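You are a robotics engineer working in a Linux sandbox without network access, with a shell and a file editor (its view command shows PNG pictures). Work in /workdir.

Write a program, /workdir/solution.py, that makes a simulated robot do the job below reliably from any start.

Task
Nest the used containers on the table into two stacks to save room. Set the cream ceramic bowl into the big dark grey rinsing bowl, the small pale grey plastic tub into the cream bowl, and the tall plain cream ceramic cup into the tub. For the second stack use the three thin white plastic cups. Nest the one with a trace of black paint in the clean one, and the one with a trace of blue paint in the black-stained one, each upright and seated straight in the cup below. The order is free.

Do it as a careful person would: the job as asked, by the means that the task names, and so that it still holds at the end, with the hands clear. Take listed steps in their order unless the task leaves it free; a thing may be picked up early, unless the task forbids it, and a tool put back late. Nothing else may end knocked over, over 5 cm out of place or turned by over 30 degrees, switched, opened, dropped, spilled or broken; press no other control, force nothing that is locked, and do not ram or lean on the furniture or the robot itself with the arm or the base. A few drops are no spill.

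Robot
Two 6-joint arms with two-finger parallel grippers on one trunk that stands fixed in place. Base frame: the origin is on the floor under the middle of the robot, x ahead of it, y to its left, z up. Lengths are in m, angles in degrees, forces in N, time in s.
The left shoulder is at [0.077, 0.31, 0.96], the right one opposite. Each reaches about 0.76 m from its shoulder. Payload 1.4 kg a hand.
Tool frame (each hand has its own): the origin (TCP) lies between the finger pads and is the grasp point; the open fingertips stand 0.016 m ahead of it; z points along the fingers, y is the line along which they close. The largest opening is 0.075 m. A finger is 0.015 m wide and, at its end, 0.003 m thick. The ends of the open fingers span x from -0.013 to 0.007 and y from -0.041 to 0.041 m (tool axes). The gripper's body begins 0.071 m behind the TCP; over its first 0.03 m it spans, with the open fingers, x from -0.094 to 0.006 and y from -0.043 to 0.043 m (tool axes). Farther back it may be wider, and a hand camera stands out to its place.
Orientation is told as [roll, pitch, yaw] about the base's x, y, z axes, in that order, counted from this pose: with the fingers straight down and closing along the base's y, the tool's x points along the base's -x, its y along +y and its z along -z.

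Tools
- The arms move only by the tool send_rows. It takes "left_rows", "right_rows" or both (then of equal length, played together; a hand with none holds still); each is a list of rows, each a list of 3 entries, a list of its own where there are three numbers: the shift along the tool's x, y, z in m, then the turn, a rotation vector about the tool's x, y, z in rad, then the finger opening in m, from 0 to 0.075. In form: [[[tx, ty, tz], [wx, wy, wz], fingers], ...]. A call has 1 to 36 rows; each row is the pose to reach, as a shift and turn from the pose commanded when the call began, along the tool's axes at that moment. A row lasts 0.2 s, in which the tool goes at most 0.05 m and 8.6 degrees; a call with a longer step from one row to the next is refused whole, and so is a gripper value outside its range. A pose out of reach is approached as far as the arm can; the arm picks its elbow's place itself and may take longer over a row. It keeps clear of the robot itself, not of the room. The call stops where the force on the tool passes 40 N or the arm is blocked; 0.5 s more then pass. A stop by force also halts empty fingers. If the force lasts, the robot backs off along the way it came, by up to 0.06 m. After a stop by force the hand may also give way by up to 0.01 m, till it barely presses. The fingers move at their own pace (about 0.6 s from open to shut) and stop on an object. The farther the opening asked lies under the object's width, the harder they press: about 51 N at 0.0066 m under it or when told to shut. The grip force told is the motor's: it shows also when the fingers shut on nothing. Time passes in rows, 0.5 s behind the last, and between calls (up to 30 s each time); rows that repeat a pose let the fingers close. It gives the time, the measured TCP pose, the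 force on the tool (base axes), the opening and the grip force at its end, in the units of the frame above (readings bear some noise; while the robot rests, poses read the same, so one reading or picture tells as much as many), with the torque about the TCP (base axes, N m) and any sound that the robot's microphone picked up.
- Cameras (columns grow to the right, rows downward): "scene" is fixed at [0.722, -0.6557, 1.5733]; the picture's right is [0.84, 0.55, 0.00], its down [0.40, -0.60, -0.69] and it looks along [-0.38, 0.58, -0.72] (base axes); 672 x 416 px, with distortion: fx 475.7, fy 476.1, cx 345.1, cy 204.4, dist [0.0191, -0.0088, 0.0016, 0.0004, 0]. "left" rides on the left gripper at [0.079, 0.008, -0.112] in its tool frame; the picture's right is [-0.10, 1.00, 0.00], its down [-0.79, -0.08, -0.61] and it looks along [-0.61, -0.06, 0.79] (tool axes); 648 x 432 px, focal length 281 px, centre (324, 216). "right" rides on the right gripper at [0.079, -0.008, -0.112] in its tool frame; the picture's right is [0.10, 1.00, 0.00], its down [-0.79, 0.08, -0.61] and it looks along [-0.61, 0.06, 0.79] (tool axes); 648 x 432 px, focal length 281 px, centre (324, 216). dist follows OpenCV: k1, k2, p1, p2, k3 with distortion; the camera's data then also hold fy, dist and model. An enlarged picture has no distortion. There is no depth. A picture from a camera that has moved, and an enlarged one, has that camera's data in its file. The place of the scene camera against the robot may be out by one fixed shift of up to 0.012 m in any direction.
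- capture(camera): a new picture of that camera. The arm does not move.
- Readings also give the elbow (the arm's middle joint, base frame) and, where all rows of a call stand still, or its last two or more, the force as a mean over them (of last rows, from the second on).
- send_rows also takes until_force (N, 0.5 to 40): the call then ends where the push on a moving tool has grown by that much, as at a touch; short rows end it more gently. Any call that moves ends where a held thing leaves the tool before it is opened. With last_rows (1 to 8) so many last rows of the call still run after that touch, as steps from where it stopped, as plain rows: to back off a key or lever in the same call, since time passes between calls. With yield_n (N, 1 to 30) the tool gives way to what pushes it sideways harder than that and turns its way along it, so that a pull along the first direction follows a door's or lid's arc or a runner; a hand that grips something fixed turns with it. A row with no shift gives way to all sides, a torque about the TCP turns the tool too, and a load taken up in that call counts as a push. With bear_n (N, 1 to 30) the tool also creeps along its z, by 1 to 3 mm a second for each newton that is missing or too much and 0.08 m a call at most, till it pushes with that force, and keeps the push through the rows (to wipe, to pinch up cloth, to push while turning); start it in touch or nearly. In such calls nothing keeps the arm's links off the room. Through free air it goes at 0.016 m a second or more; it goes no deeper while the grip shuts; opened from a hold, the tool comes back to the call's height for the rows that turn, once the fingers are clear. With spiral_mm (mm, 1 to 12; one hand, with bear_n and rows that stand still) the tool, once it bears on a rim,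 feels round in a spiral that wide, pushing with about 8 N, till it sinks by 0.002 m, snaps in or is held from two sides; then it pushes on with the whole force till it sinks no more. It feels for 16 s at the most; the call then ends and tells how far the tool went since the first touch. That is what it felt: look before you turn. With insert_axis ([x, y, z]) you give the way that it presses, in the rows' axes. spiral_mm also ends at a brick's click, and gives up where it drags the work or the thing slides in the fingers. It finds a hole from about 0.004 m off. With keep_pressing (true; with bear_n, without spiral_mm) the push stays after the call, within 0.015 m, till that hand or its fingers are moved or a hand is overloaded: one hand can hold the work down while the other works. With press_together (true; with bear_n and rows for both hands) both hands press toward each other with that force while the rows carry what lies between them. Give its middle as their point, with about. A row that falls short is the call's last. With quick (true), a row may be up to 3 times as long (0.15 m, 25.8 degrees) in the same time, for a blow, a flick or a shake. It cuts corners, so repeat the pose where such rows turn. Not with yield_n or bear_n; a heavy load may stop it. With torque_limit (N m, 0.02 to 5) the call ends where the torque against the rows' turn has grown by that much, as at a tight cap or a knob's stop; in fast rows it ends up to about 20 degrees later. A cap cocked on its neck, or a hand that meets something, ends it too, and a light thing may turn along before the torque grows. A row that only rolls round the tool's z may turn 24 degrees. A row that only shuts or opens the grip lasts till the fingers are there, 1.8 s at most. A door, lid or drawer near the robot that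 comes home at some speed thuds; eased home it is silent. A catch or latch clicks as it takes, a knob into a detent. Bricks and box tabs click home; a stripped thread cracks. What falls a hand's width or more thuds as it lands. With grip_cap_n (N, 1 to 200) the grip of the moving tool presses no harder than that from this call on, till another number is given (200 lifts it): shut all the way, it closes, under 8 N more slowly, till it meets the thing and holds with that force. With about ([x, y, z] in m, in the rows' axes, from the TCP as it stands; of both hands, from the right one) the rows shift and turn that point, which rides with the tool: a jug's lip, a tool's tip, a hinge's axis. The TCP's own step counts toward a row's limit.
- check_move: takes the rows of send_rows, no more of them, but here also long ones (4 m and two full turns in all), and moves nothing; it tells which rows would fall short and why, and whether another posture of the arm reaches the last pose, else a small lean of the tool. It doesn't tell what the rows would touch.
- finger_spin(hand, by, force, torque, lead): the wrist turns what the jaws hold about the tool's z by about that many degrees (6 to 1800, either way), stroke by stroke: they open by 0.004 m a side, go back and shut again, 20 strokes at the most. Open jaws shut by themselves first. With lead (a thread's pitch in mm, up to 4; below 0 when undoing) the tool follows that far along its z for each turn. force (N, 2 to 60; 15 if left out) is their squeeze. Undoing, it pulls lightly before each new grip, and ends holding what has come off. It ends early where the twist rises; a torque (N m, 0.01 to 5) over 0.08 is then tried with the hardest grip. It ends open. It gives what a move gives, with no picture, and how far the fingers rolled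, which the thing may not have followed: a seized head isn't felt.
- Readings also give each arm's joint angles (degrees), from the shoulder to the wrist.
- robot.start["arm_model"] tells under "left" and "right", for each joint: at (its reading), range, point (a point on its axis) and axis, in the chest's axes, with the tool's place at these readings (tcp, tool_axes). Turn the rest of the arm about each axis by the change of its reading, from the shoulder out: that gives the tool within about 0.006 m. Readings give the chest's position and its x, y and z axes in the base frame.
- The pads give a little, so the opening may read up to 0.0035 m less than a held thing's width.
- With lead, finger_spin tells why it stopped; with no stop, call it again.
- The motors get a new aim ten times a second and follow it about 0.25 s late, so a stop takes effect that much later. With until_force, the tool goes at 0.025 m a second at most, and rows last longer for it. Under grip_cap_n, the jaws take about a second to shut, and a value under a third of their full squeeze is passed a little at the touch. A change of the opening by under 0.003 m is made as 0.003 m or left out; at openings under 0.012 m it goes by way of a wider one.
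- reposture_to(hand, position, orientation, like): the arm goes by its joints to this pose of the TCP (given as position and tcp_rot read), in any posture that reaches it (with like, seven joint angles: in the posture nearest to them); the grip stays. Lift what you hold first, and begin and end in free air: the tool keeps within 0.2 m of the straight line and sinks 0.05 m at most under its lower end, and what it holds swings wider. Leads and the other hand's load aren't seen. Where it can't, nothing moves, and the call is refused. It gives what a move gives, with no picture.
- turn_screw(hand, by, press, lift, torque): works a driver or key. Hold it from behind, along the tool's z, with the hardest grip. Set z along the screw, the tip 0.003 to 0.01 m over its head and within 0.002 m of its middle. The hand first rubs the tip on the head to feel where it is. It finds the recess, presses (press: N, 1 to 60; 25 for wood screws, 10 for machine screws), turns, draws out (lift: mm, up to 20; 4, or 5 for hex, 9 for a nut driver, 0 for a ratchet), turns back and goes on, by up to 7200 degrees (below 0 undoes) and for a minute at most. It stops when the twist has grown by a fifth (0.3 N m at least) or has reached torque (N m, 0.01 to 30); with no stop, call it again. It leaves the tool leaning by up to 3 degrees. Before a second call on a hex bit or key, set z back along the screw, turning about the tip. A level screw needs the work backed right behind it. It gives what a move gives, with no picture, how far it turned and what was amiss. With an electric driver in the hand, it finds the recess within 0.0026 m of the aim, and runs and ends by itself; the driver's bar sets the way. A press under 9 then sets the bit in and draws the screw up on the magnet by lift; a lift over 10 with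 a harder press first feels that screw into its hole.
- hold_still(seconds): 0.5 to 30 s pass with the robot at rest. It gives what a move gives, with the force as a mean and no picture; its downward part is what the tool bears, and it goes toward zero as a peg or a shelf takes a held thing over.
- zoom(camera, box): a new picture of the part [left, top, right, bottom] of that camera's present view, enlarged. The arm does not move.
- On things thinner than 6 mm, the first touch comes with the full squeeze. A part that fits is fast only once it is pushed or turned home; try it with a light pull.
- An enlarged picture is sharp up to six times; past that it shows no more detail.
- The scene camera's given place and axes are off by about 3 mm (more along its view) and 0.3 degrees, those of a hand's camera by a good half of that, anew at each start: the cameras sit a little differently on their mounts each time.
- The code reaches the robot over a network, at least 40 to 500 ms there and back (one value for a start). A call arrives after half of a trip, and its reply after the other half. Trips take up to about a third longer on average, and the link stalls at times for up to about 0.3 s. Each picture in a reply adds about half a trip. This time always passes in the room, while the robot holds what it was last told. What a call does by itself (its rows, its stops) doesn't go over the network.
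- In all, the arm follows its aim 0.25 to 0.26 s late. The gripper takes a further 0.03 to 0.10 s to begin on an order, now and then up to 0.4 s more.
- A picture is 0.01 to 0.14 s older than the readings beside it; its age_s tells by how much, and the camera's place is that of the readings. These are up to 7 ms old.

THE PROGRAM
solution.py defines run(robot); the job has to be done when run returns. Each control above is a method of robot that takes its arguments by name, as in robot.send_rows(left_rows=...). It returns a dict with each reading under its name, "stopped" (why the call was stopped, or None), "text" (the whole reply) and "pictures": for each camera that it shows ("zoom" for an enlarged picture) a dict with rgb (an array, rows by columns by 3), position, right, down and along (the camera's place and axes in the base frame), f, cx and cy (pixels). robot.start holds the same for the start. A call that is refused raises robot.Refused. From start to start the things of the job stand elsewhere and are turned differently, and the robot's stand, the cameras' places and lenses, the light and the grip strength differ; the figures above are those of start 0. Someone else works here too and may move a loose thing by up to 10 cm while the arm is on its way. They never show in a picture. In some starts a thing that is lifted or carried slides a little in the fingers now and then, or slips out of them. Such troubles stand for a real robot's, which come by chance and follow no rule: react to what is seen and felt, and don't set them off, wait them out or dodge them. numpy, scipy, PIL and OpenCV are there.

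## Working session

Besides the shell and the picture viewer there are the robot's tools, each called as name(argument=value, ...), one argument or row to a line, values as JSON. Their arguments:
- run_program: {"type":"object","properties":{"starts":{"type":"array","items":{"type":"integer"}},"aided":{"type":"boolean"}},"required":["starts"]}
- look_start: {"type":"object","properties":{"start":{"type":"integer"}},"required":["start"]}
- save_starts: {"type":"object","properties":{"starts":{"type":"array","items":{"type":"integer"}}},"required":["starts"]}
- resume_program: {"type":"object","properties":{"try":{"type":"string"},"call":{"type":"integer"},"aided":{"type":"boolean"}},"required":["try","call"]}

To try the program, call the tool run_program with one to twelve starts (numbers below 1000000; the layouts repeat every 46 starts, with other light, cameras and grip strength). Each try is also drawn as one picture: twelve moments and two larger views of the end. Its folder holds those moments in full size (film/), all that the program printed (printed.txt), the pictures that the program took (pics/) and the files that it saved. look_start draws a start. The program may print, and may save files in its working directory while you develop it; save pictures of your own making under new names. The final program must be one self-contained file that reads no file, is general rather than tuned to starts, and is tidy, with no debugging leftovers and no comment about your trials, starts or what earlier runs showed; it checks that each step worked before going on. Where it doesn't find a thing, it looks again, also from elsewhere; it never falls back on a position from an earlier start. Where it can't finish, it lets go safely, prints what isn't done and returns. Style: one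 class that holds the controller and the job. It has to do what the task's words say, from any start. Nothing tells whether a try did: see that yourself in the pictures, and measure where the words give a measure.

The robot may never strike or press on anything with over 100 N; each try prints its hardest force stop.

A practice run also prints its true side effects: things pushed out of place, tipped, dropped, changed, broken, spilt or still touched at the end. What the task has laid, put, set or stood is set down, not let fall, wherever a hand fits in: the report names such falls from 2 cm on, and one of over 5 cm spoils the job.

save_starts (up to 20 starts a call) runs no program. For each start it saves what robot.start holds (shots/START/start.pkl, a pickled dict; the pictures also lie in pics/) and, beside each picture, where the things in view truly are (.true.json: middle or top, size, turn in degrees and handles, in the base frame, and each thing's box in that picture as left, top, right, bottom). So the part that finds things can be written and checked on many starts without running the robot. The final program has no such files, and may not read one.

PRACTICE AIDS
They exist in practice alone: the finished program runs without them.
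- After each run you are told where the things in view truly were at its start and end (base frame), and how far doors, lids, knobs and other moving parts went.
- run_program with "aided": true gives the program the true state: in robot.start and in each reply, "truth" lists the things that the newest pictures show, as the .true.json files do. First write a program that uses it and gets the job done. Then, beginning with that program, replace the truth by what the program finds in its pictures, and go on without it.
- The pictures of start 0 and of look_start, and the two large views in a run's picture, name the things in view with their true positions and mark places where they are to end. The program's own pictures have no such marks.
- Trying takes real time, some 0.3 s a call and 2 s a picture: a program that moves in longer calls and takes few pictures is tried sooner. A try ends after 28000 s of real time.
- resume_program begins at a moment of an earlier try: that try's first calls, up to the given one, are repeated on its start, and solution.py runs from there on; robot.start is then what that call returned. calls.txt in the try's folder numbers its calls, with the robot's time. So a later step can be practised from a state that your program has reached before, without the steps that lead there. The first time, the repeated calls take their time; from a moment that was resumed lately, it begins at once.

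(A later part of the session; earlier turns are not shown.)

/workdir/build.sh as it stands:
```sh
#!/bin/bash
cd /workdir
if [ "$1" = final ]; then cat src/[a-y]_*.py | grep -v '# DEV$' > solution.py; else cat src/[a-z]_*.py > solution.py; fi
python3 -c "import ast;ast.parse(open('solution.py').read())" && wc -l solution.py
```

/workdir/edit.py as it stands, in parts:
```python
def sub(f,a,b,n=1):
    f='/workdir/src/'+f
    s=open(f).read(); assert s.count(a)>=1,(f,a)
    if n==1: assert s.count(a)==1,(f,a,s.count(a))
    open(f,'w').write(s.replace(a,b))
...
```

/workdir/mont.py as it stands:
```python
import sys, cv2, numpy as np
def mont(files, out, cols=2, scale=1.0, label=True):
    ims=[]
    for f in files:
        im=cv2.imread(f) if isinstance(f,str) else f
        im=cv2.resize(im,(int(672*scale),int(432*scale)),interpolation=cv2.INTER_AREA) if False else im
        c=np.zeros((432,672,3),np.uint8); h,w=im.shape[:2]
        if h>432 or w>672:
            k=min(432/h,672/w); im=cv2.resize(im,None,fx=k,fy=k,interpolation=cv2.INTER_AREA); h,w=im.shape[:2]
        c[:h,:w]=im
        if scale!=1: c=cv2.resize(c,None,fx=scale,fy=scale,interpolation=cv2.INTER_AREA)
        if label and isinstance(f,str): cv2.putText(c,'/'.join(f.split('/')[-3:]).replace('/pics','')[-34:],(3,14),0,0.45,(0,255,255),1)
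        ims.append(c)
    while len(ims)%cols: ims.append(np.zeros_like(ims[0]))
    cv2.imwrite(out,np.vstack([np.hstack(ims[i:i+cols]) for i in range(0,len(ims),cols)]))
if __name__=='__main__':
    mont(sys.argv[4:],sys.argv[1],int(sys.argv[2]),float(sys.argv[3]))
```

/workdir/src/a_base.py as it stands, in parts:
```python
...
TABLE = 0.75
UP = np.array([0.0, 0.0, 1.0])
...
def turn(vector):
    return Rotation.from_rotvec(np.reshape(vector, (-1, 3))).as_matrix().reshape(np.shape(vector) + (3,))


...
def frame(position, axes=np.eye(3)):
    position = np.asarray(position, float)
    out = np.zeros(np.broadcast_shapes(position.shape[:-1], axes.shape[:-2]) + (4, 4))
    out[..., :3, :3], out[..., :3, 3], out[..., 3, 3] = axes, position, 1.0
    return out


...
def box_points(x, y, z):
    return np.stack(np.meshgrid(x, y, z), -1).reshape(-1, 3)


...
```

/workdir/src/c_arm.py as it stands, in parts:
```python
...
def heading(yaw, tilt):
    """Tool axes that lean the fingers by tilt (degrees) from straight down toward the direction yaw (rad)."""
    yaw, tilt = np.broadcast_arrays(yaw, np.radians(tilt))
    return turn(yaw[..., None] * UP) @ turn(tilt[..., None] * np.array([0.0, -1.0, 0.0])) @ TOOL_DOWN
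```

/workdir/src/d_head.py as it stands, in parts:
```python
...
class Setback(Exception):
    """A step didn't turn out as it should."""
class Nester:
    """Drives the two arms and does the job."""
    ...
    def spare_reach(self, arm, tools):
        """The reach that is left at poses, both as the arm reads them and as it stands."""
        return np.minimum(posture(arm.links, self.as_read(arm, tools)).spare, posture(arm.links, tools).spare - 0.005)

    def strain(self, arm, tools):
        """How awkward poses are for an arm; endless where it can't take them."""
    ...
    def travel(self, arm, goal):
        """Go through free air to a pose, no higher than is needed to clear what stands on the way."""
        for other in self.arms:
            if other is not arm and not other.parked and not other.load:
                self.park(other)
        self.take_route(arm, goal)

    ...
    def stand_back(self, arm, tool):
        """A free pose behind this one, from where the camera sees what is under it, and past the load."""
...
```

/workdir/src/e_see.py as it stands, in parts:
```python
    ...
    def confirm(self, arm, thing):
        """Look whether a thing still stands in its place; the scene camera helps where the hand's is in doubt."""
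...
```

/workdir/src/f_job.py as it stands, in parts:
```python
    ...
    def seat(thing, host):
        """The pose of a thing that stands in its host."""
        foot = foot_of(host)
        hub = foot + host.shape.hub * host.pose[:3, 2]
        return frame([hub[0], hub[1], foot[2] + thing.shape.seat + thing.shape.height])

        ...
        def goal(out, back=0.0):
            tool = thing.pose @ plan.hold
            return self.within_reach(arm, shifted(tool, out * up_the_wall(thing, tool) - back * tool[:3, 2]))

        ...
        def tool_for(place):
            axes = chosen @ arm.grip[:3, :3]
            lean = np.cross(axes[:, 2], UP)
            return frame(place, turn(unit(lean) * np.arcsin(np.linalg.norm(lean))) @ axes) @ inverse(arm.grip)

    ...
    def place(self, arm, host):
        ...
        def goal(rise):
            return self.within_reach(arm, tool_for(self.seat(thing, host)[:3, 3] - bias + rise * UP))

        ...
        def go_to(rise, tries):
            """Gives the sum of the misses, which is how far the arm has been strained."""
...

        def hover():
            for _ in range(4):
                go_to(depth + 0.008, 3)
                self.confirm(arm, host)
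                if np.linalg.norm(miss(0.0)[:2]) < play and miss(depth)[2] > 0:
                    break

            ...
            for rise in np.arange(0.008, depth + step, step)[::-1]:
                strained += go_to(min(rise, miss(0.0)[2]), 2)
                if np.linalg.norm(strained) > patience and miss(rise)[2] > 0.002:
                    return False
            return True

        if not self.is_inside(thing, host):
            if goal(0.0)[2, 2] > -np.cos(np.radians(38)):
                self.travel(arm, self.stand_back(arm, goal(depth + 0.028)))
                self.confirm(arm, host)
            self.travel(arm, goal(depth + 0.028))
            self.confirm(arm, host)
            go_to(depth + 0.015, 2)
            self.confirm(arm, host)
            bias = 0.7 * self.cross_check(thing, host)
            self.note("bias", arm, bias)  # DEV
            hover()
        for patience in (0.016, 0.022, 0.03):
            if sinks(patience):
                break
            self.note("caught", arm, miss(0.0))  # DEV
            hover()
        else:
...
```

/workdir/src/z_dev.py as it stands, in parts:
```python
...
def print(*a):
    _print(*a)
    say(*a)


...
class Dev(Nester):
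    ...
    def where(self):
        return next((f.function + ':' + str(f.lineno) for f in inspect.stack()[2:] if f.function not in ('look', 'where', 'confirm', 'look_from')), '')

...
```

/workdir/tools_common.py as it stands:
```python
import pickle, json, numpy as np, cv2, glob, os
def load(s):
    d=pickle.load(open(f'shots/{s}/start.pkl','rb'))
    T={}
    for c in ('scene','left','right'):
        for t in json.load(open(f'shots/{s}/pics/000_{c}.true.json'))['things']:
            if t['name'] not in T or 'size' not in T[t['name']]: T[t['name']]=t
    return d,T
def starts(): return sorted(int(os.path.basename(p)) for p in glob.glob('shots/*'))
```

```bash
cd /workdir && cat src/z_dev.py | head -160; cat exp_relay.py; ls runs | tail -30
```

```text
# ============================================================================================ DEV HARNESS
import pickle, traceback, time, inspect
np.set_printoptions(suppress=True, linewidth=200, precision=1)
ROLE = {'blank bowl': 'bowl', 'grey rinsing bowl': 'basin', 'shard tub': 'tub', 'blank cup': 'mug',
        'black paint cup': 'black cup', 'mixing cup': 'clean cup', 'blue paint cup': 'blue cup'}


MOVES = []
LOG = open('log.txt', 'w')
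_print = print


def say(*a):
    _print(*a, file=LOG)
    LOG.flush()


def print(*a):
    _print(*a)
    say(*a)


class Tap:
    def __init__(self, robot):
        self.robot, self.start, self.Refused, self.calls = robot, robot.start, robot.Refused, 0
        self.truth, self.picture = {}, None

    def __getattr__(self, name):
        def call(**kw):
            self.calls += 1
            reply = getattr(self.robot, name)(**kw)
            for t in reply.get('truth') or []:
                if t['name'] in ROLE and 'size' in t:
                    self.truth[ROLE[t['name']]] = (self.calls, t)
            if reply.get('pictures'):
                self.picture = list(reply['pictures'].values())[0]
            if name == 'send_rows':
                MOVES.append((self.calls, kw, {k: v for k, v in reply.items() if k not in ('pictures', 'truth')}))
                extra = [l for l in reply['text'].split('\n') if any(w in l.lower() for w in ('reach', 'sound', 'heard', 'thud', 'slid', 'left the', 'blocked'))]
                if reply['stopped'] or extra:
                    say('   !! call', self.calls, reply['stopped'], [e for e in extra if e != reply['stopped']])
            return reply
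        return call


class Dev(Nester):
    shots = 0
    log = []
    told = {}

    def note(self, what, arm, values):
        say('       ', 'c%d' % self.robot.calls, what, np.array(values) * 1000, 'F', np.round(self.last[arm.hand + '_force']))

    def regain(self, stack):
        if self.arms[0].tied + self.arms[1].tied:
            x = self.robot.truth.get(stack[0].name, (0, dict(centre=[0, 0, 0], tilt=0)))[1]
            print('  regain c%d' % self.robot.calls, [t.name for t in stack], np.round(apply(stack[0].pose, -UP * stack[0].shape.height / 2) * 1000), 'lean %.0f' % lean_of(stack[0].pose), 'truth', x['centre'], x['tilt'])
        Nester.regain(self, stack)

    def attempt(self, action, *a):
        ok = Nester.attempt(self, action, *a)
        if not ok:
            print('  at c%d t%.0f' % (self.robot.calls, self.last['clock']))
        return ok

    def touch_down(self, arm, height):
        thing = arm.load
        host = min(self.standing_things(), key=lambda t: apart(t, thing) - 0.01 * t.pose[2, 3])
        T = self.robot.truth
        if thing.name in T and host.name in T:
            say('   REL', thing.name, 'truth', np.array(T[thing.name][1]['centre'][:2]) * 1000 - np.array(T[host.name][1]['centre'][:2]) * 1000)
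        Nester.touch_down(self, arm, height)

    def where(self):
        return next((f.function + ':' + str(f.lineno) for f in inspect.stack()[2:] if f.function not in ('look', 'where', 'confirm', 'look_from')), '')

    def truth_line(self):
        out = []
        for t in self.things:
            if t.name in self.robot.truth and self.robot.truth[t.name][0] == self.robot.calls:
                x = self.robot.truth[t.name][1]
                now = (x['centre'], x['tilt'])
                if self.told.setdefault(t.name, now) != now:
                    self.told[t.name] = now
                    out.append('%s@%s z%.3f t%d y%d' % (t.name.split()[0], np.array(x['centre'][:2]) * 1000, x['centre'][2] - x['size'][2] / 2, x['tilt'], x['yaw']))
        return ' '.join(out)

    def draw(self, view, label):
        im = np.ascontiguousarray(view.rgb[:, :, ::-1].astype(np.uint8))
        im[view.clear == 0] = (im[view.clear == 0] * 0.8 + np.array([40, 0, 0])).astype(np.uint8)
        for t in self.things:
            p, _ = outline(t, view.pose[:3, 3], self.things)
            px = project(view, p)
            for x, y in px[in_sight(view, px)]:
                cv2.circle(im, (int(round(x)), int(round(y))), 1, (0, 0, 255) if t not in [a.load for a in self.arms] else (0, 200, 0), -1)
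        cv2.putText(im, label, (4, 425), 0, 0.5, (0, 255, 255), 1)
        cv2.imwrite('v%03d.jpg' % self.robot.calls, im)

    def look(self, arm):
        before = self.tool(arm)
        grip = arm.grip
        state = dict(things=[(t.kind, t.name, t.pose.copy(), t.host and t.host.name) for t in self.things], load=arm.load and arm.load.name, grip=arm.grip, error=arm.error.copy(), doubt=arm.doubt.copy(), seen_at=arm.seen_at, mount=arm.mount, tied=arm.tied)
        view = Nester.look(self, arm)
        change = twist_between(before, self.tool(arm))
        line = 'c%d t%.0f %s %s sup%.2f/%d d%s %s' % (self.robot.calls, self.last['clock'], arm.hand[0], self.where(), view.result.support, view.result.count, change[:3] * 1000, np.degrees(change[3:]))
        line += ' w%.1f g%.0f F%s' % (self.width(arm) * 1000, self.last[arm.hand + '_grip_force'], np.round(self.last[arm.hand + '_force']))
        if arm.load:
            g = twist_between(grip, arm.grip)
            line += ' | grip%.2f/%d %s %s lean%.1f z%.4f' % (view.grip_result.support, view.grip_result.count, g[:3] * 1000, np.degrees(g[3:]), lean_of(arm.load.pose), arm.load.pose[2, 3] - arm.load.shape.height)
        say(line, self.truth_line())
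        self.draw(view, line[:40])
        self.log.append(dict(call=self.robot.calls, hand=arm.hand, picture=self.robot.picture, last={k: v for k, v in self.last.items() if k != 'pictures'}, state=state, truth=dict(self.robot.truth)))
        return view

    def check_place(self, view, thing):
        before = thing.pose
        ok = Nester.check_place(self, view, thing)
        r = view.place_result
        say('     place', thing.name, ok, '%.2f/%d' % (r.support, r.count), twist_between(before, thing.pose)[:3] * 1000)
        return ok

    def plan_step(self, thing, host):
        t0 = time.process_time()
        p = Nester.plan_step(self, thing, host)
        say('PLAN', thing.name, np.isfinite(p.cost) and (p.thing.name, p.arm.hand, *p.choice[2:], round(float(p.cost), 2), 'drag' if p.drags else 'carry', p.thing.pose[:2, 3] * 1000, p.spot is not None and p.spot[:2, 3] * 1000), 'cpu %.1f' % (time.process_time() - t0))
        return p

    def effort(self, job):
        e = Nester.effort(self, job)
        say('EFFORT', job[0][0], round(float(e), 1))
        return e

    def survey(self):
        Nester.survey(self)
        say('SURVEY dz%.1f' % (self.scene_shift[2] * 1000), [(t.kind, np.round(t.marks, 2).tolist() if t.kind == 'cup' else '', np.round(t.pose[:2, 3] * 1000).tolist()) for t in self.things])
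        self.draw(self.whole_scene, 'survey')


def run(robot):
    dev = Dev(Tap(robot))
    try:
        dev.run()
    except Exception:
        say(traceback.format_exc())
        print('CRASH', traceback.format_exc().split('\n')[-2])
    print('END', [(t.name.split()[0], round(float(lean_of(t.pose)), 1)) for t in dev.things if t.host], 'truth', [(k.split()[0], v[1]['tilt']) for k, v in dev.robot.truth.items() if v[1]['tilt']])
    print('END t%.0f calls %d cpu %.0f' % (dev.last['clock'], dev.robot.calls, time.process_time()))
    pickle.dump(({k: v for k, v in robot.start.items() if k not in ('pictures', 'truth')}, MOVES), open('moves.pkl', 'wb'))
    pickle.dump(dev.log, open('log.pkl', 'wb'))


# experiment: hand-over by carrying (layout 31), and a long draw of the host (layout 30)
_choose, _step = Nester.choose_order, Nester.plan_step
def _basin(self): return next(t for t in self.things if t.kind == 'basin').pose[:2, 3]
def choose_order(self):
    if np.linalg.norm(_basin(self) - [0.494, -0.07]) > 0.025: _choose(self)
def plan_step(self, thing, host):
    if np.linalg.norm(_basin(self) - [0.539, 0.021]) < 0.025 and host.name == 'clean cup' and not self.stopovers[host]:
        plans = self.drag_plans(host, 0.1)
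        far = [p for p in plans if np.linalg.norm((p.spot - host.pose)[:2, 3]) > 0.065]
        if far: return far[0]
    return _step(self, thing, host)
Nester.choose_order, Nester.plan_step = choose_order, plan_step
032_start142
032_start144
032_start24
033_start103
033_start105
033_start146
033_start149
033_start70
034_start25
034_start26
034_start27
034_start28
034_start29
035_start30
035_start31
035_start32
035_start33
035_start34
037_start31
038_start31
039_start24
039_start28
039_start30
039_start31
039_start8
040_start31
040_start52
040_start74
040_start76
040_start8
```

```bash
cd /workdir && cat > /tmp/e1.py <<'EOF'
from edit import *
sub('f_job.py', '''        def hover():
            for _ in range(4):
                go_to(depth + 0.008, 3)
                self.confirm(arm, host)
''', '''        def look_again():
            self.confirm(arm, host)
            if self.spare_reach(arm, tool_for(self.seat(thing, host)[:3, 3] + depth * UP)) < 0:
                raise Setback(f"the {host.name} is out of reach as the {thing.name} now hangs in the fingers")

        def hover():
            for _ in range(4):
                go_to(depth + 0.008, 3)
                look_again()
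''')
sub('f_job.py', '''                self.travel(arm, self.stand_back(arm, goal(depth + 0.028)))
                self.confirm(arm, host)
            self.travel(arm, goal(depth + 0.028))
            self.confirm(arm, host)
            go_to(depth + 0.015, 2)
            self.confirm(arm, host)
''', '''                self.travel(arm, self.stand_back(arm, goal(depth + 0.028)))
                look_again()
            self.travel(arm, goal(depth + 0.028))
            look_again()
            go_to(depth + 0.015, 2)
            look_again()
''')
EOF
python3 - <<'EOF'
import sys; sys.path.insert(0,'/workdir')
exec(open('/tmp/e1.py').read())
EOF
grep -n "look_again" src/f_job.py; cat edit.py
```

```text
266:        def look_again():
274:                look_again()
289:                look_again()
291:            look_again()
293:            look_again()
def sub(f,a,b,n=1):
    f='/workdir/src/'+f
    s=open(f).read(); assert s.count(a)>=1,(f,a)
    if n==1: assert s.count(a)==1,(f,a,s.count(a))
    open(f,'w').write(s.replace(a,b))
def between(f,a,b,new):
    f='/workdir/src/'+f
    s=open(f).read(); assert s.count(a)==1,(f,a,s.count(a)); i=s.index(a); j=s.index(b,i+1) if b else len(s)
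    open(f,'w').write(s[:i]+new+s[j:])
```

```bash
cd /workdir && ./build.sh && cat exp_relay.py >> solution.py
```

```text
1985 solution.py
```

run_program(
  starts=[31,77,123],
  aided=true,
)

```text
start 31: the program ran to its end; ended at 790 s after 546 calls; force stops 0; side effects: none; picture: runs/041_start31/film.png
truly, at the start (base frame, m): blank bowl middle [0.279, 0.136, 0.778], turned -120.0 degrees; grey rinsing bowl middle [0.494, -0.07, 0.782], turned -57.0 degrees; shard tub middle [0.481, 0.198, 0.78], turned -45.0 degrees; blank cup middle [0.727, 0.161, 0.795], turned 5.0 degrees; black paint cup middle [0.794, -0.269, 0.778], turned 102.0 degrees; mixing cup middle [0.663, -0.004, 0.778], turned 38.0 degrees; blue paint cup middle [0.742, -0.105, 0.778], turned 164.0 degrees; kitchen scale tare button middle [0.565, 0.238, 0.769], slid to -0.0 (shut 0.0, open 0.002); rubber stamp middle [0.346, 0.46, 0.789], turned -45.0 degrees; kitchen scale middle [0.58, 0.339, 0.759], turned -41.0 degrees; wooden stirring stick middle [0.629, 0.219, 0.754], turned 45.0 degrees
truly, at the end (base frame, m): blank bowl middle [0.539, -0.087, 0.789], turned -64.0 degrees; grey rinsing bowl middle [0.542, -0.09, 0.782], turned -56.0 degrees; shard tub middle [0.544, -0.091, 0.806], turned -86.0 degrees; blank cup middle [0.543, -0.091, 0.825], turned -17.0 degrees; black paint cup middle [0.668, 0.002, 0.81], turned 153.0 degrees; mixing cup middle [0.668, 0.002, 0.778], turned 41.0 degrees; blue paint cup middle [0.667, 0.003, 0.841], turned 153.0 degrees; rubber stamp middle [0.346, 0.46, 0.789], turned -45.0 degrees; order ticket middle [0.431, 0.544, 0.751], its own corners [[0.356, 0.528, 0.75], [0.423, 0.468, 0.75], [0.507,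 0.561, 0.75], [0.44, 0.621, 0.75]], 100% lying open
truly, parts that move: kitchen scale tare button slides from 0 (shut) to 2 (open) mm: -0 at the start, -0 to -0 on the way, -0 at the end; lilac turntable turns from 0 (shut) to 360 (open) degrees: -0 at the start, -0 to -0 on the way, -0 at the end
  regain c42 ['cup'] [763. -94. 770.] lean 0 truth [0, 0, 0] 0
Setback: the basin is no longer where it was.
  at c83 t110
  regain c115 ['basin'] [545. -83. 778.] lean 0 truth [0.54, -0.091, 0.782] 0
Setback: the blue cup can't be set into the black cup as it is held.
  at c390 t586
Setback: the blue cup can't be set into the black cup as it is held.
  at c416 t616
Setback: the blue cup can't be set into the black cup as it is held.
  at c442 t647
Setback: the black cup is out of reach as the blue cup now hangs in the fingers.
  at c466 t679
Setback: the blue cup can't be set into the black cup as it is held.
  at c482 t706
END [('bowl', 8.3), ('black', 0.0), ('mug', 2.3), ('tub', 3.6), ('blue', 0.0)] truth [('bowl', 6), ('tub', 2), ('mug', 2), ('blue', 2)]
END t789 calls 546 cpu 106

start 77: the program ran to its end; ended at 385 s after 240 calls; force stops 0; side effects: none; picture: runs/041_start77/film.png
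truly, at the start (base frame, m): blank bowl middle [0.279, 0.136, 0.778], turned -120.0 degrees; grey rinsing bowl middle [0.494, -0.07, 0.782], turned -57.0 degrees; shard tub middle [0.481, 0.198, 0.78], turned -45.0 degrees; blank cup middle [0.727, 0.162, 0.795], turned 5.0 degrees; black paint cup middle [0.794, -0.269, 0.778], turned 102.0 degrees; mixing cup middle [0.663, -0.004, 0.778], turned 38.0 degrees; blue paint cup middle [0.743, -0.104, 0.778], turned 164.0 degrees; kitchen scale tare button middle [0.565, 0.239, 0.769], slid to -0.0 (shut 0.0, open 0.002); rubber stamp middle [0.346, 0.46, 0.789], turned -45.0 degrees; kitchen scale middle [0.58, 0.34, 0.759], turned -41.0 degrees; wooden stirring stick middle [0.629, 0.219, 0.754], turned 45.0 degrees
truly, at the end (base frame, m): blank bowl middle [0.497, -0.071, 0.785], turned -133.0 degrees; grey rinsing bowl middle [0.495, -0.071, 0.782], turned -57.0 degrees; shard tub middle [0.497, -0.071, 0.802], turned -83.0 degrees; blank cup middle [0.496, -0.071, 0.821], turned -22.0 degrees; black paint cup middle [0.794, -0.269, 0.778], turned 102.0 degrees; mixing cup middle [0.663, -0.004, 0.778], turned 38.0 degrees; blue paint cup middle [0.743, -0.104, 0.778], turned 164.0 degrees
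truly, parts that move: kitchen scale tare button slides from 0 (shut) to 2 (open) mm: -0 at the start, -0 to -0 on the way, -0 at the end; lilac turntable turns from 0 (shut) to 360 (open) degrees: -0 at the start, -0 to -0 on the way, -0 at the end
Setback: the plastic cups can't be told apart.
  at c59 t120
Setback: the plastic cups can't be told apart.
  at c103 t206
Not done: the black cup isn't in the clean cup.
Not done: the blue cup isn't in the black cup.
END [('mug', 3.2), ('bowl', 2.6), ('tub', 2.8)] truth [('bowl', 1), ('tub', 3), ('mug', 3)]
END t385 calls 240 cpu 38

start 123: the program ran to its end; ended at 384 s after 240 calls; force stops 0; side effects: none; picture: runs/041_start123/film.png
truly, at the start (base frame, m): blank bowl middle [0.279, 0.136, 0.778], turned -120.0 degrees; grey rinsing bowl middle [0.494, -0.07, 0.782], turned -57.0 degrees; shard tub middle [0.481, 0.198, 0.78], turned -45.0 degrees; blank cup middle [0.727, 0.161, 0.795], turned 5.0 degrees; black paint cup middle [0.794, -0.269, 0.778], turned 102.0 degrees; mixing cup middle [0.663, -0.004, 0.778], turned 38.0 degrees; blue paint cup middle [0.742, -0.105, 0.778], turned 164.0 degrees; kitchen scale tare button middle [0.565, 0.238, 0.769], slid to -0.0 (shut 0.0, open 0.002); rubber stamp middle [0.346, 0.46, 0.789], turned -45.0 degrees; wooden stirring stick middle [0.629, 0.219, 0.754], turned 45.0 degrees; kitchen scale middle [0.58, 0.339, 0.759], turned -41.0 degrees
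truly, at the end (base frame, m): blank bowl middle [0.496, -0.074, 0.786], turned 173.0 degrees; grey rinsing bowl middle [0.494, -0.072, 0.782], turned -56.0 degrees; shard tub middle [0.496, -0.074, 0.803], turned -81.0 degrees; blank cup middle [0.494, -0.073, 0.822], turned -30.0 degrees; black paint cup middle [0.794, -0.269, 0.778], turned 102.0 degrees; mixing cup middle [0.663, -0.004, 0.778], turned 38.0 degrees; blue paint cup middle [0.742, -0.105, 0.778], turned 164.0 degrees; rubber stamp middle [0.346, 0.46, 0.789], turned -45.0 degrees
truly, parts that move: kitchen scale tare button slides from 0 (shut) to 2 (open) mm: -0 at the start, -0 to -0 on the way, -0 at the end; lilac turntable turns from 0 (shut) to 360 (open) degrees: -0 at the start, -0 to -0 on the way, -0 at the end
Setback: the plastic cups can't be told apart.
  at c54 t101
Setback: the plastic cups can't be told apart.
  at c96 t187
Setback: the bowl is no longer where it was.
  at c104 t202
  regain c117 ['bowl'] [349. 157. 776.] lean 0 truth [0.354, 0.158, 0.778] 0
Not done: the black cup isn't in the clean cup.
Not done: the blue cup isn't in the black cup.
END [('mug', 4.5), ('tub', 4.1), ('bowl', 2.3)] truth [('bowl', 2), ('tub', 5), ('mug', 5)]
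END t384 calls 240 cpu 40
```

```bash
cd /workdir && sed -n 1,75p runs/041_start77/log.txt | cut -c1-200; ls runs/041_start77 | head -50
```

```text
SURVEY dz4.5 [('basin', '', [490.0, -68.0]), ('mug', '', [722.0, 162.0]), ('bowl', '', [275.0, 137.0]), ('tub', '', [477.0, 199.0]), ('cup', [0.0, 0.0, 0.0], [659.0, -3.0]), ('cup', [0.0, 0.0, 0.0], [
c12 t20 l tie:1169 sup0.61/660 d[-2.6 -1.5  7.7] [-1.3 -2.6  1.6] w74.9 g0 F[-5.  3. -4.] 
c15 t27 l look_at:1155 sup0.67/587 d[-2.7  3.2 -3.1] [ 0.  -0.2 -0.1] w74.9 g0 F[ 1. -0.  1.] 
     place cup True 0.73/180 [ 1.2 -1.  -0.7]
     place cup True 0.70/170 [ 3.6 -3.2 -1.5]
     place cup True 0.67/32 [ 0.3  0.4 -0.1]
c19 t40 r tie:1169 sup0.56/776 d[-2.2  4.6 -1.4] [-1.6 -2.2  1.5] w74.9 g0 F[-6. -7. -5.] 
c22 t45 r look_at:1155 sup0.63/653 d[ 0.6 -0.5 -0. ] [0.2 0.1 1.1] w74.9 g0 F[7. 3. 2.] 
     place cup True 0.69/150 [ 1.3  1.1 -0.9]
     place cup True 0.72/166 [ 4.7  2.7 -2.1]
     place cup True 0.70/155 [ 6.3 -3.6 -2.1]
c26 t55 r look_at:1155 sup0.63/359 d[ 3.2  0.  -1.6] [ 0.4 -0.4 -0.3] w74.9 g0 F[ 0. -0.  0.] 
     place cup None 0.00/0 [0. 0. 0.]
     place cup True 0.70/177 [ 0.   0.2 -0. ]
     place cup True 0.60/182 [-0.4 -0.2  0.2]
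c30 t65 r look_at:1155 sup0.61/574 d[-2.1  2.1 -0.4] [-0.7  0.1 -0.3] w74.9 g0 F[9. 4. 1.] 
     place cup True 0.63/180 [ 1.4  1.3 -0.5]
     place cup True 0.66/182 [-1.1 -0.3  0.7]
     place cup True 0.55/34 [-0.9  0.2 -0.1]
c33 t68 r look_at:1155 sup0.67/665 d[ 0.1 -1.7  1.7] [0.2 0.2 0.6] w74.9 g0 F[-5. -0.  0.] 
     place cup True 0.69/154 [-1.  -0.5  0.5]
     place cup True 0.73/171 [ 1.8  0.3 -0.9]
     place cup True 0.70/158 [ 2.1 -0.9 -0.7]
c37 t78 r look_at:1155 sup0.64/330 d[ 2.1  0.6 -0.7] [ 0.1 -0.4 -0.4] w74.9 g0 F[6. 0. 1.] 
     place cup None 0.00/0 [0. 0. 0.]
     place cup True 0.72/160 [ 0.2  0.5 -0.2]
     place cup True 0.61/173 [ 1.7 -0.1 -0.9]
c41 t88 r look_at:1155 sup0.63/596 d[ 0.1 -0.9 -0.1] [-0.5  0.2 -0.2] w74.9 g0 F[12.  4.  1.] 
     place cup True 0.64/179 [0.2 0.9 0.2]
     place cup True 0.67/181 [-2.6 -0.6  1.2]
     place cup None 0.00/0 [0. 0. 0.]
c44 t91 r look_at:1155 sup0.68/639 d[-0.8 -0.6  1.5] [0.2 0.2 0.6] w74.9 g0 F[-2. -1.  1.] 
     place cup True 0.67/170 [-0.6 -0.6  0.2]
     place cup True 0.66/182 [-0.9 -0.4  0.4]
     place cup True 0.79/113 [ 0.6 -0.  -0.1]
c48 t101 r look_at:1155 sup0.61/364 d[ 0.4 -2.4  1.3] [-0.2 -0.4  0. ] w74.9 g0 F[ 2. -0.  1.] 
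     place cup None 0.00/0 [0. 0. 0.]
     place cup True 0.69/183 [-0.5 -0.6  0.3]
     place cup True 0.56/182 [ 0.9  0.3 -0.6]
c52 t111 r look_at:1155 sup0.64/580 d[ 0.1 -0.4 -1.7] [-0.1  0.1  0.1] w74.9 g0 F[10.  5.  1.] 
     place cup True 0.69/180 [ 1.4 -0.3 -0.7]
     place cup True 0.66/182 [ 2.4  0.5 -1.1]
     place cup True 0.75/102 [-0.2 -0.2  0.1]
c55 t114 r look_at:1155 sup0.66/634 d[0.7 0.4 0.6] [0.  0.3 0.5] w74.9 g0 F[1. 0. 1.] 
     place cup True 0.67/146 [-0.3 -0.1  0.2]
     place cup True 0.66/182 [-2.  -0.4  0.9]
     place cup True 0.71/184 [-1.1  0.6  0.5]
c59 t120 r look_at:1155 sup0.68/182 d[0.6 0.2 0.9] [ 0.  -0.1  0.1] w74.9 g0 F[-1.  0.  2.] 
     place cup None 0.00/0 [0. 0. 0.]
     place cup True 0.77/45 [-0.3 -0.1  0.2]
     place cup True 0.67/137 [ 0.9 -0.1 -0.4]
Setback: the plastic cups can't be told apart.
  at c59 t120
c63 t126 r look_at:1155 sup0.63/547 d[ 0.3 -1.6 -0.5] [-0.2 -0.1 -0.2] w74.9 g0 F[-3. -2.  3.] 
     place cup True 0.68/180 [ 0.6  0.3 -0.4]
     place cup True 0.69/182 [ 1.1  0.4 -0.5]
     place cup None 0.65/20 [0. 0. 0.]
c66 t129 r look_at:1155 sup0.68/703 d[ 0.6  0.7 -0.2] [0.2 0.3 0.8] w74.9 g0 F[8. 3. 1.] 
     place cup True 0.68/166 [-0.8 -0.6  0.4]
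     place cup True 0.70/182 [-0.3 -0.4  0.2]
     place cup True 0.69/174 [-0.1  0.1 -0.1]
c70 t140 r look_at:1155 sup0.62/347 d[2.2 0.1 0.4] [-0.   0.   0.2] w74.9 g0 F[-1. -0.  1.] 
     place cup None 0.00/0 [0. 0. 0.]
     place cup True 0.71/165 [ 0.8  1.1 -0.5]
     place cup True 0.58/181 [-0.1 -0.1 -0.1]
c74 t150 r look_at:1155 sup0.64/560 d[-0.3 -0.2 -1.1] [-0.3 -0.1 -0.3] w74.9 g0 F[6. 2. 0.] 
     place cup True 0.70/180 [ 1.   0.7 -0.5]
     place cup True 0.69/182 [ 0.  -0.1  0.1]
     place cup None 0.60/22 [0. 0. 0.]
c77 t153 r look_at:1155 sup0.66/687 d[ 0.9 -1.   0.9] [0.1 0.2 0.5] w74.9 g0 F[-9. -2.  1.] 
     place cup True 0.69/157 [-0.7 -0.3  0.4]
     place cup True 0.69/182 [-1.1 -1.   0.5]
     place cup True 0.72/165 [-0.   0.1  0.1]
c81 t163 r look_at:1155 sup0.63/318 d[1.5 0.4 0. ] [ 0.  -0.1  0.3] w74.9 g0 F[6. 1. 2.] 
     place cup None 0.00/0 [0. 0. 0.]
calls.txt
film
film.png
log.pkl
log.txt
moves.pkl
pics
printed.txt
solution.py
v010.jpg
v012.jpg
v015.jpg
v019.jpg
v022.jpg
v026.jpg
v030.jpg
v033.jpg
v037.jpg
v041.jpg
v044.jpg
v048.jpg
v052.jpg
v055.jpg
v059.jpg
v063.jpg
v066.jpg
v070.jpg
v074.jpg
v077.jpg
v081.jpg
v085.jpg
v088.jpg
v092.jpg
v096.jpg
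v099.jpg
v103.jpg
v107.jpg
v110.jpg
v113.jpg
v117.jpg
v121.jpg
v124.jpg
v127.jpg
v135.jpg
v144.jpg
v150.jpg
v154.jpg
v157.jpg
v161.jpg
v165.jpg
```

View /workdir/runs/041_start77/film.png

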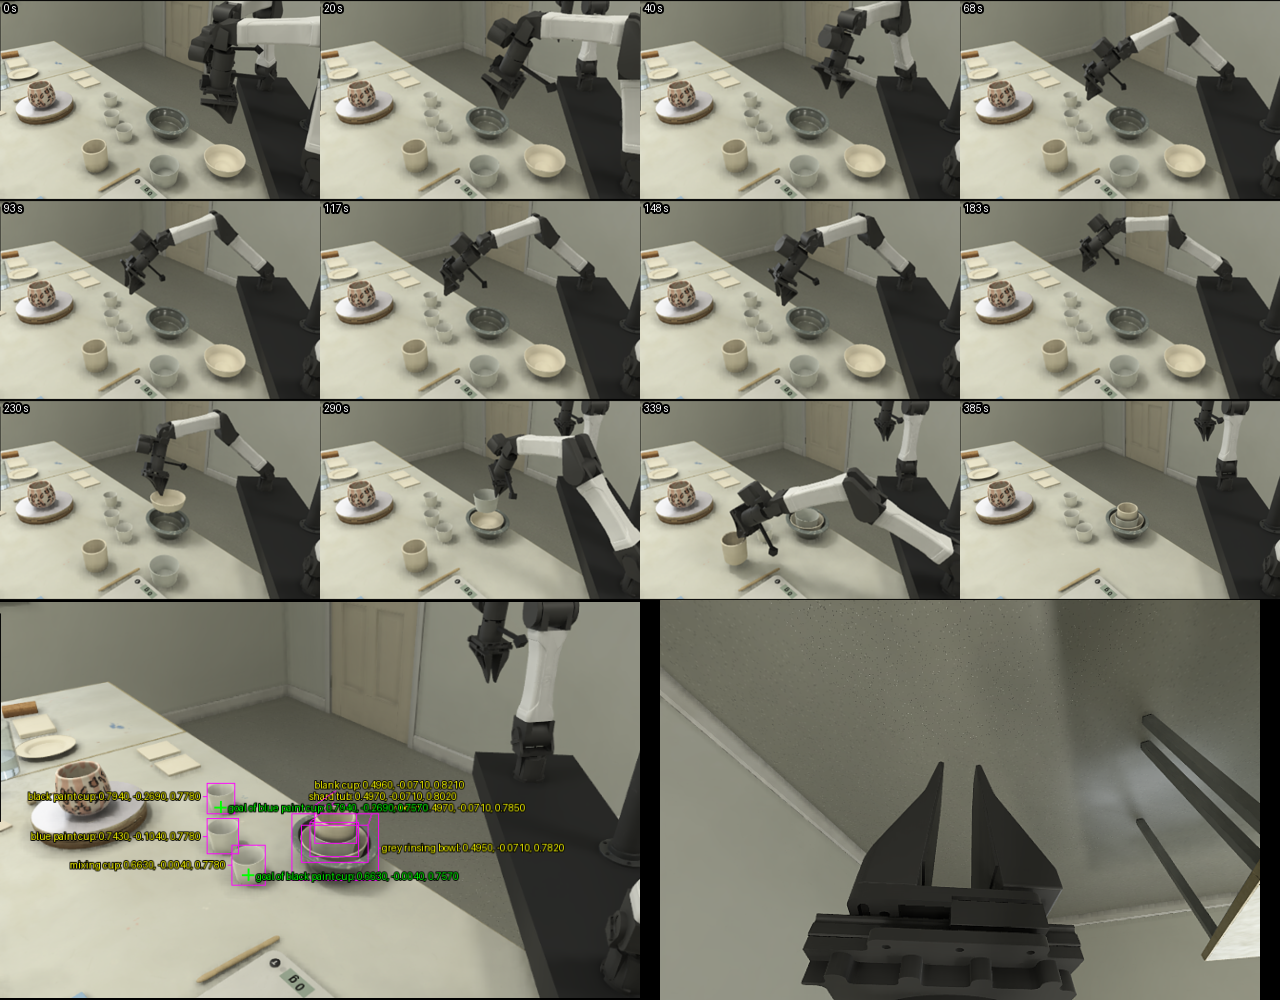

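```bash
cd /workdir && python3 mont.py pics/m.png 3 0.8 runs/041_start77/v015.jpg runs/041_start77/v022.jpg runs/041_start77/v026.jpg runs/041_start77/v033.jpg runs/041_start77/v037.jpg runs/041_start77/v048.jpg runs/041_start77/v055.jpg runs/041_start77/v059.jpg runs/041_start77/v070.jpg; cat painttest.py | head -50; cat paint2.py | head -60
```

```text
exec(open('/workdir/dev.py').read())
np.set_printoptions(precision=2)
rows=[]
for run in sorted(glob.glob('runs/01[1-9]_*')):
    try: L=pickle.load(open(run+'/log.pkl','rb')); start=pickle.load(open(run+'/moves.pkl','rb'))[0]
    except Exception: continue
    k=0
    for e in L:
        s=e['state']
        if not s['tied'] or s['load'] or e['hand']!='right' or k>=7: continue
        view=make_view(e['picture']); reading=view.pose@inverse(s['mount'])
        n=Nester.__new__(Nester); arm=Record(links=arm_links(start,e['hand']),error=s['error'],seen_at=s['seen_at'])
        tool=n.on_map(arm,reading); view.pose=tool@s['mount']
        cover_gripper(view,tool,e['last'][e['hand']+'_width'])
        things=[body(t[0],t[2]) for t in s['things']]
        used=False
        for t,raw in zip(things,s['things']):
            if t.kind!='cup' or raw[3] or any(x[3]==raw[1] for x in s['things']): continue
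            form=t.shape
            floor=np.concatenate([ring(form,r,0.004-form.height,int(2000*r)) for r in np.arange(0.004,0.023,0.003)])
            if len(colours_at(view,apply(t.pose,floor),things))<5: continue
            r=locate(view,[t],things,doubt_of([0.004,0.004,0.0015],[0.3,0.3,3]))
            if r.count<25 or r.support<0.4: continue
            t.pose=r.move@t.pose
            name=min((c for c in e['truth'] if 'cup' in c),key=lambda c:np.linalg.norm(e['truth'][c][1]['centre'][:2]-t.pose[:2,3]))
            seen,wall=colours_at(view,apply(t.pose,floor),things),wall_colours(view,t,[o for o in things if o is not t])
            if len(wall)<8: continue
            rows.append((run[5:],e['call'],name,len(floor),seen,np.median(wall,0))); used=True
        k+=used
pickle.dump(rows,open('paint.pkl','wb')); print(len(rows))
import pickle,numpy as np
rows=pickle.load(open('paint.pkl','rb'))
for name in ('clean cup','black cup','blue cup'):
    out=[]
    for run,c,nm,n,seen,wall in rows:
        if nm!=name: continue
        r,g,b=(seen/wall).T
        blue=(b>1.4*r)&(b>0.25); black=~blue&(g<0.35); plain=(g>0.6)&(b<1.15*r)
        out.append((len(seen)/n,plain.sum()/n,black.sum()/n,blue.sum()/n,np.median(g),np.median(b/r),np.median(b),run,c))
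    print(name,len(out))
    for o in sorted(out)[::2]: print('  vis %.2f plain %.2f black %.2f blue %.2f | g %.2f b/r %.2f b %.2f %s %d'%o)
    print(' max',np.max([o[:4] for o in out],0))
```

View /workdir/pics/m.png

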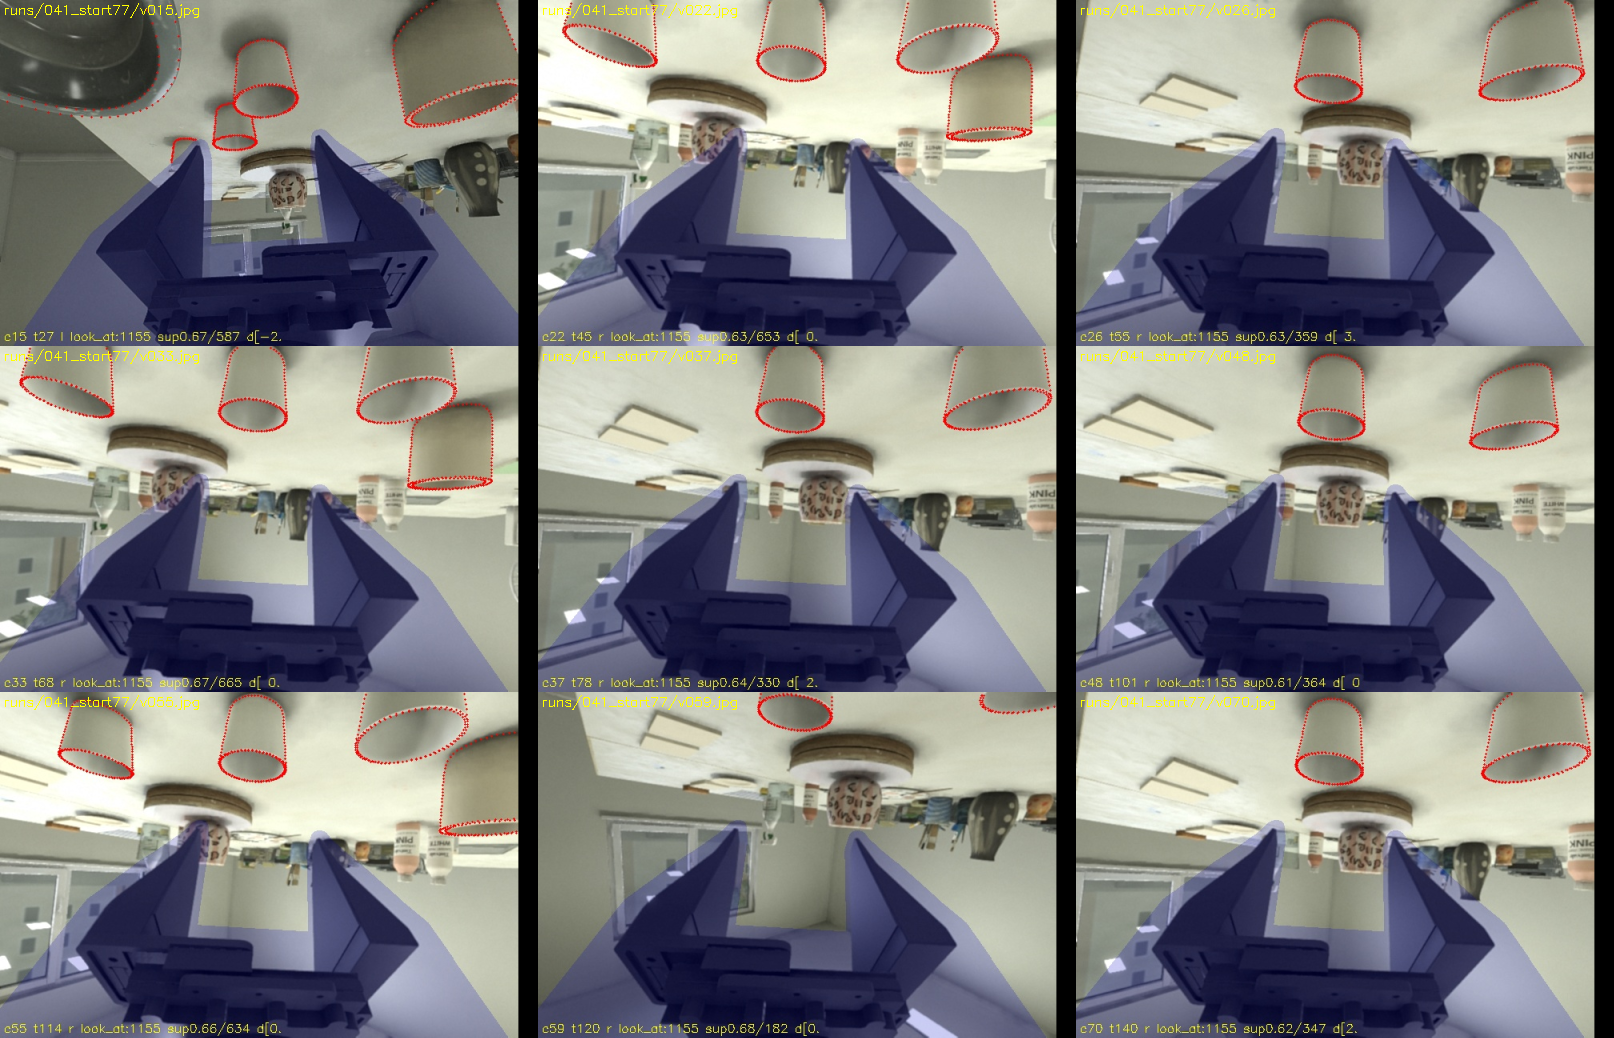

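```bash
cd /workdir && cat dev.py | head -30; cat > roll_view.py <<'EOF'
exec(open('/workdir/dev.py').read())
start=pickle.load(open('shots/31/start.pkl','rb'))
class R: pass
r=R(); r.start=start; r.Refused=Exception
n=Nester(r)
arm=n.arms[1]
print(arm.links.range, arm.links.foot, arm.links.upper, arm.links.fore, arm.links.tool_length)
print(np.round(arm.mount,3))
for reach in (0.55,0.6,0.65,0.7,0.75,0.8):
    point=np.r_[arm.links.foot[:2]+[reach,0],0.805]
    out=[]
    for roll in (0,45,60,75,90,105,120,135,150):
        best=(99,)
        for dist in (0.2,0.25,0.33):
            tilt,off,side=box_points(np.arange(0,101,10),np.arange(10,36,5),np.arange(-30,31,10)).T
            for yaw in (-25,-12,0,12,25):
                axes=heading(np.radians(yaw)+0*tilt,tilt)@turn(UP*np.radians(roll))
                o,s=np.radians(off),np.radians(side)
                sight=(axes@np.stack([-np.sin(o)*np.cos(s),np.sin(s),np.cos(o)*np.cos(s)],-1)[...,None])[...,0]
                tools=frame(point-dist*sight-axes@arm.mount[:3,3],axes)
                slant=np.degrees(np.arccos(-sight[:,2]))
                st=n.strain(arm,tools)
                ok=(st<3)&(tools[:,2,3]>TABLE+0.135)
                if ok.any():
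                    k=np.where(ok,slant,99).argmin()
                    best=min(best,(round(slant[k]),dist,int(tilt[k]),int(off[k]),int(side[k]),yaw,round(float(st[k]),1)))
        out.append((roll,best))
    print(reach); [print('   ',o) for o in out]
EOF
python3 roll_view.py
```

```text
import sys,glob,json,os,pickle,time
sys.path.insert(0,'/workdir')
exec(''.join(open(f).read() for f in sorted(glob.glob('/workdir/src/[a-y]_*.py'))),globals())
from tools_common import load, starts
from mont import mont
np.set_printoptions(suppress=True,linewidth=200,precision=4)
KIND={'blank bowl':'bowl','grey rinsing bowl':'basin','shard tub':'tub','blank cup':'mug','black paint cup':'cup','mixing cup':'cup','blue paint cup':'cup'}
def true_bodies(T):
    out={}
    for n,k in KIND.items():
        if n in T:
            t=T[n]; out[n]=body(k,frame([*t['centre'][:2],t['foot_top_z'][0]+SHAPES[k].height],turn(UP*np.radians(t['yaw']))))
    return out
def pic(f):
    f=f[:-4] if f.endswith('.png') else f
    c=json.load(open(f+'.json')); c={k:(np.array(v) if isinstance(v,list) else v) for k,v in c.items()}
    c['rgb']=cv2.imread(f+'.png')[:,:,::-1].copy(); return c
def draw(view,things,col=(0,0,255),im=None,others=()):
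    im=np.ascontiguousarray(view.rgb[:,:,::-1].astype(np.uint8)) if im is None else im
    for t in things:
        p,_,_=outline(t,view.pose[:3,3],list(things)+list(others)); px=project(view,p); px=px[in_sight(view,px)]
        for x,y in px: cv2.circle(im,(int(round(x)),int(round(y))),1 if view.focal[0]>700 else 0,col,-1)
    return im
def rd(last,h): return frame(last[h+'_position'],Rotation.from_euler('xyz',last[h+'_tcp_rot'],degrees=True).as_matrix()@TOOL_DOWN)
def jac(start,h,q):
    m=start['arm_model'][h]; T=np.eye(4); cols=[]; Ts=[]
    for k in (0,1,3,4,5,6):
        ax=T[:3,:3]@np.array(m['axis'][k]); pt=apply(T,np.array(m['point'][k])); cols.append((ax,pt))
        T=motion(np.r_[0,0,0,ax*np.radians(q[k]-m['at'][k])],pt)@T
    p=apply(T,np.array(m['tcp']))
[[-148.  173.]
 [ -88.  118.]
 [   2.  175.]
 [ -88.   88.]
 [   2.  178.]
 [-118.  118.]] [ 0.06   -0.3     0.9601] 0.264034259140741 0.2522447422643334 0.1663142751331846
[[ 0.099 -0.786 -0.61   0.079]
 [ 0.995  0.078  0.061 -0.008]
 [-0.001 -0.614  0.79  -0.113]
 [ 0.     0.     0.     1.   ]]
0.55
    (0, (35, 0.25, 20, 15, 0, 0, 1.6))
    (45, (28, 0.2, 20, 10, 0, -25, 0.9))
    (60, (24, 0.25, 10, 10, 10, -25, 0.9))
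    (75, (16, 0.2, 10, 10, 0, -25, 2.0))
    (90, (9, 0.2, 30, 10, -30, -25, 0.5))
    (105, (2, 0.2, 30, 10, -30, -12, 0.5))
    (120, (3, 0.2, 20, 10, -20, 0, 0.7))
    (135, (2, 0.25, 30, 20, -20, 12, 1.1))
    (150, (2, 0.25, 20, 15, -10, 25, 1.2))
0.6
    (0, (40, 0.25, 30, 10, 0, 0, 1.8))
    (45, (34, 0.25, 20, 10, 10, -25, 1.4))
    (60, (29, 0.2, 30, 10, -10, -25, 1.6))
    (75, (20, 0.2, 40, 10, -30, -25, 1.0))
    (90, (13, 0.2, 40, 10, -30, -25, 0.5))
    (105, (9, 0.2, 40, 10, -30, -12, 0.6))
    (120, (4, 0.2, 40, 25, -30, 0, 1.1))
    (135, (2, 0.25, 30, 20, -20, 12, 2.7))
    (150, (8, 0.25, 30, 20, -10, 25, 1.6))
0.65
    (0, (44, 0.33, 30, 10, -20, 25, 1.9))
    (45, (42, 0.25, 40, 10, -10, -25, 2.2))
    (60, (35, 0.25, 50, 10, -30, -12, 2.1))
    (75, (27, 0.2, 40, 10, -20, -25, 2.4))
    (90, (21, 0.2, 50, 10, -30, -25, 0.5))
    (105, (9, 0.2, 40, 10, -30, -12, 1.9))
    (120, (8, 0.2, 40, 15, -30, 0, 2.9))
    (135, (12, 0.25, 40, 20, -20, 12, 2.1))
    (150, (18, 0.33, 40, 20, -10, 25, 1.8))
0.7
    (0, (50, 0.33, 40, 10, 0, -12, 1.8))
    (45, (46, 0.33, 50, 10, -20, -12, 2.1))
    (60, (41, 0.33, 50, 10, -20, -12, 1.4))
    (75, (35, 0.2, 50, 10, -20, -25, 1.9))
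    (90, (31, 0.2, 60, 10, -30, -25, 0.5))
    (105, (18, 0.2, 50, 15, -30, -12, 2.3))
    (120, (17, 0.25, 50, 15, -30, 0, 2.7))
    (135, (22, 0.33, 60, 35, -20, 25, 1.9))
    (150, (32, 0.33, 40, 10, 0, 25, 1.4))
0.75
    (0, (57, 0.33, 40, 15, -20, 25, 1.1))
    (45, (50, 0.33, 60, 10, -30, 12, 0.8))
    (60, (46, 0.33, 60, 15, -30, 12, 1.6))
    (75, (43, 0.33, 40, 10, 0, -25, 2.0))
    (90, (31, 0.25, 60, 10, -30, -25, 1.7))
    (105, (27, 0.25, 60, 20, -30, -12, 2.1))
    (120, (24, 0.33, 60, 20, -30, 0, 2.0))
    (135, (31, 0.33, 60, 35, -10, 25, 1.8))
    (150, (32, 0.33, 40, 10, 0, 25, 2.8))
0.8
    (0, (61, 0.33, 50, 10, -10, 12, 1.8))
    (45, (55, 0.33, 60, 10, -20, 0, 1.8))
    (60, (51, 0.33, 70, 10, -30, -12, 1.5))
    (75, (45, 0.33, 60, 10, -20, -12, 1.8))
    (90, (40, 0.25, 70, 10, -30, -25, 1.4))
    (105, (35, 0.33, 70, 30, -30, -12, 2.6))
    (120, (34, 0.33, 50, 15, -10, 0, 2.2))
    (135, (42, 0.33, 60, 30, 0, 25, 1.7))
    (150, (99,))
```

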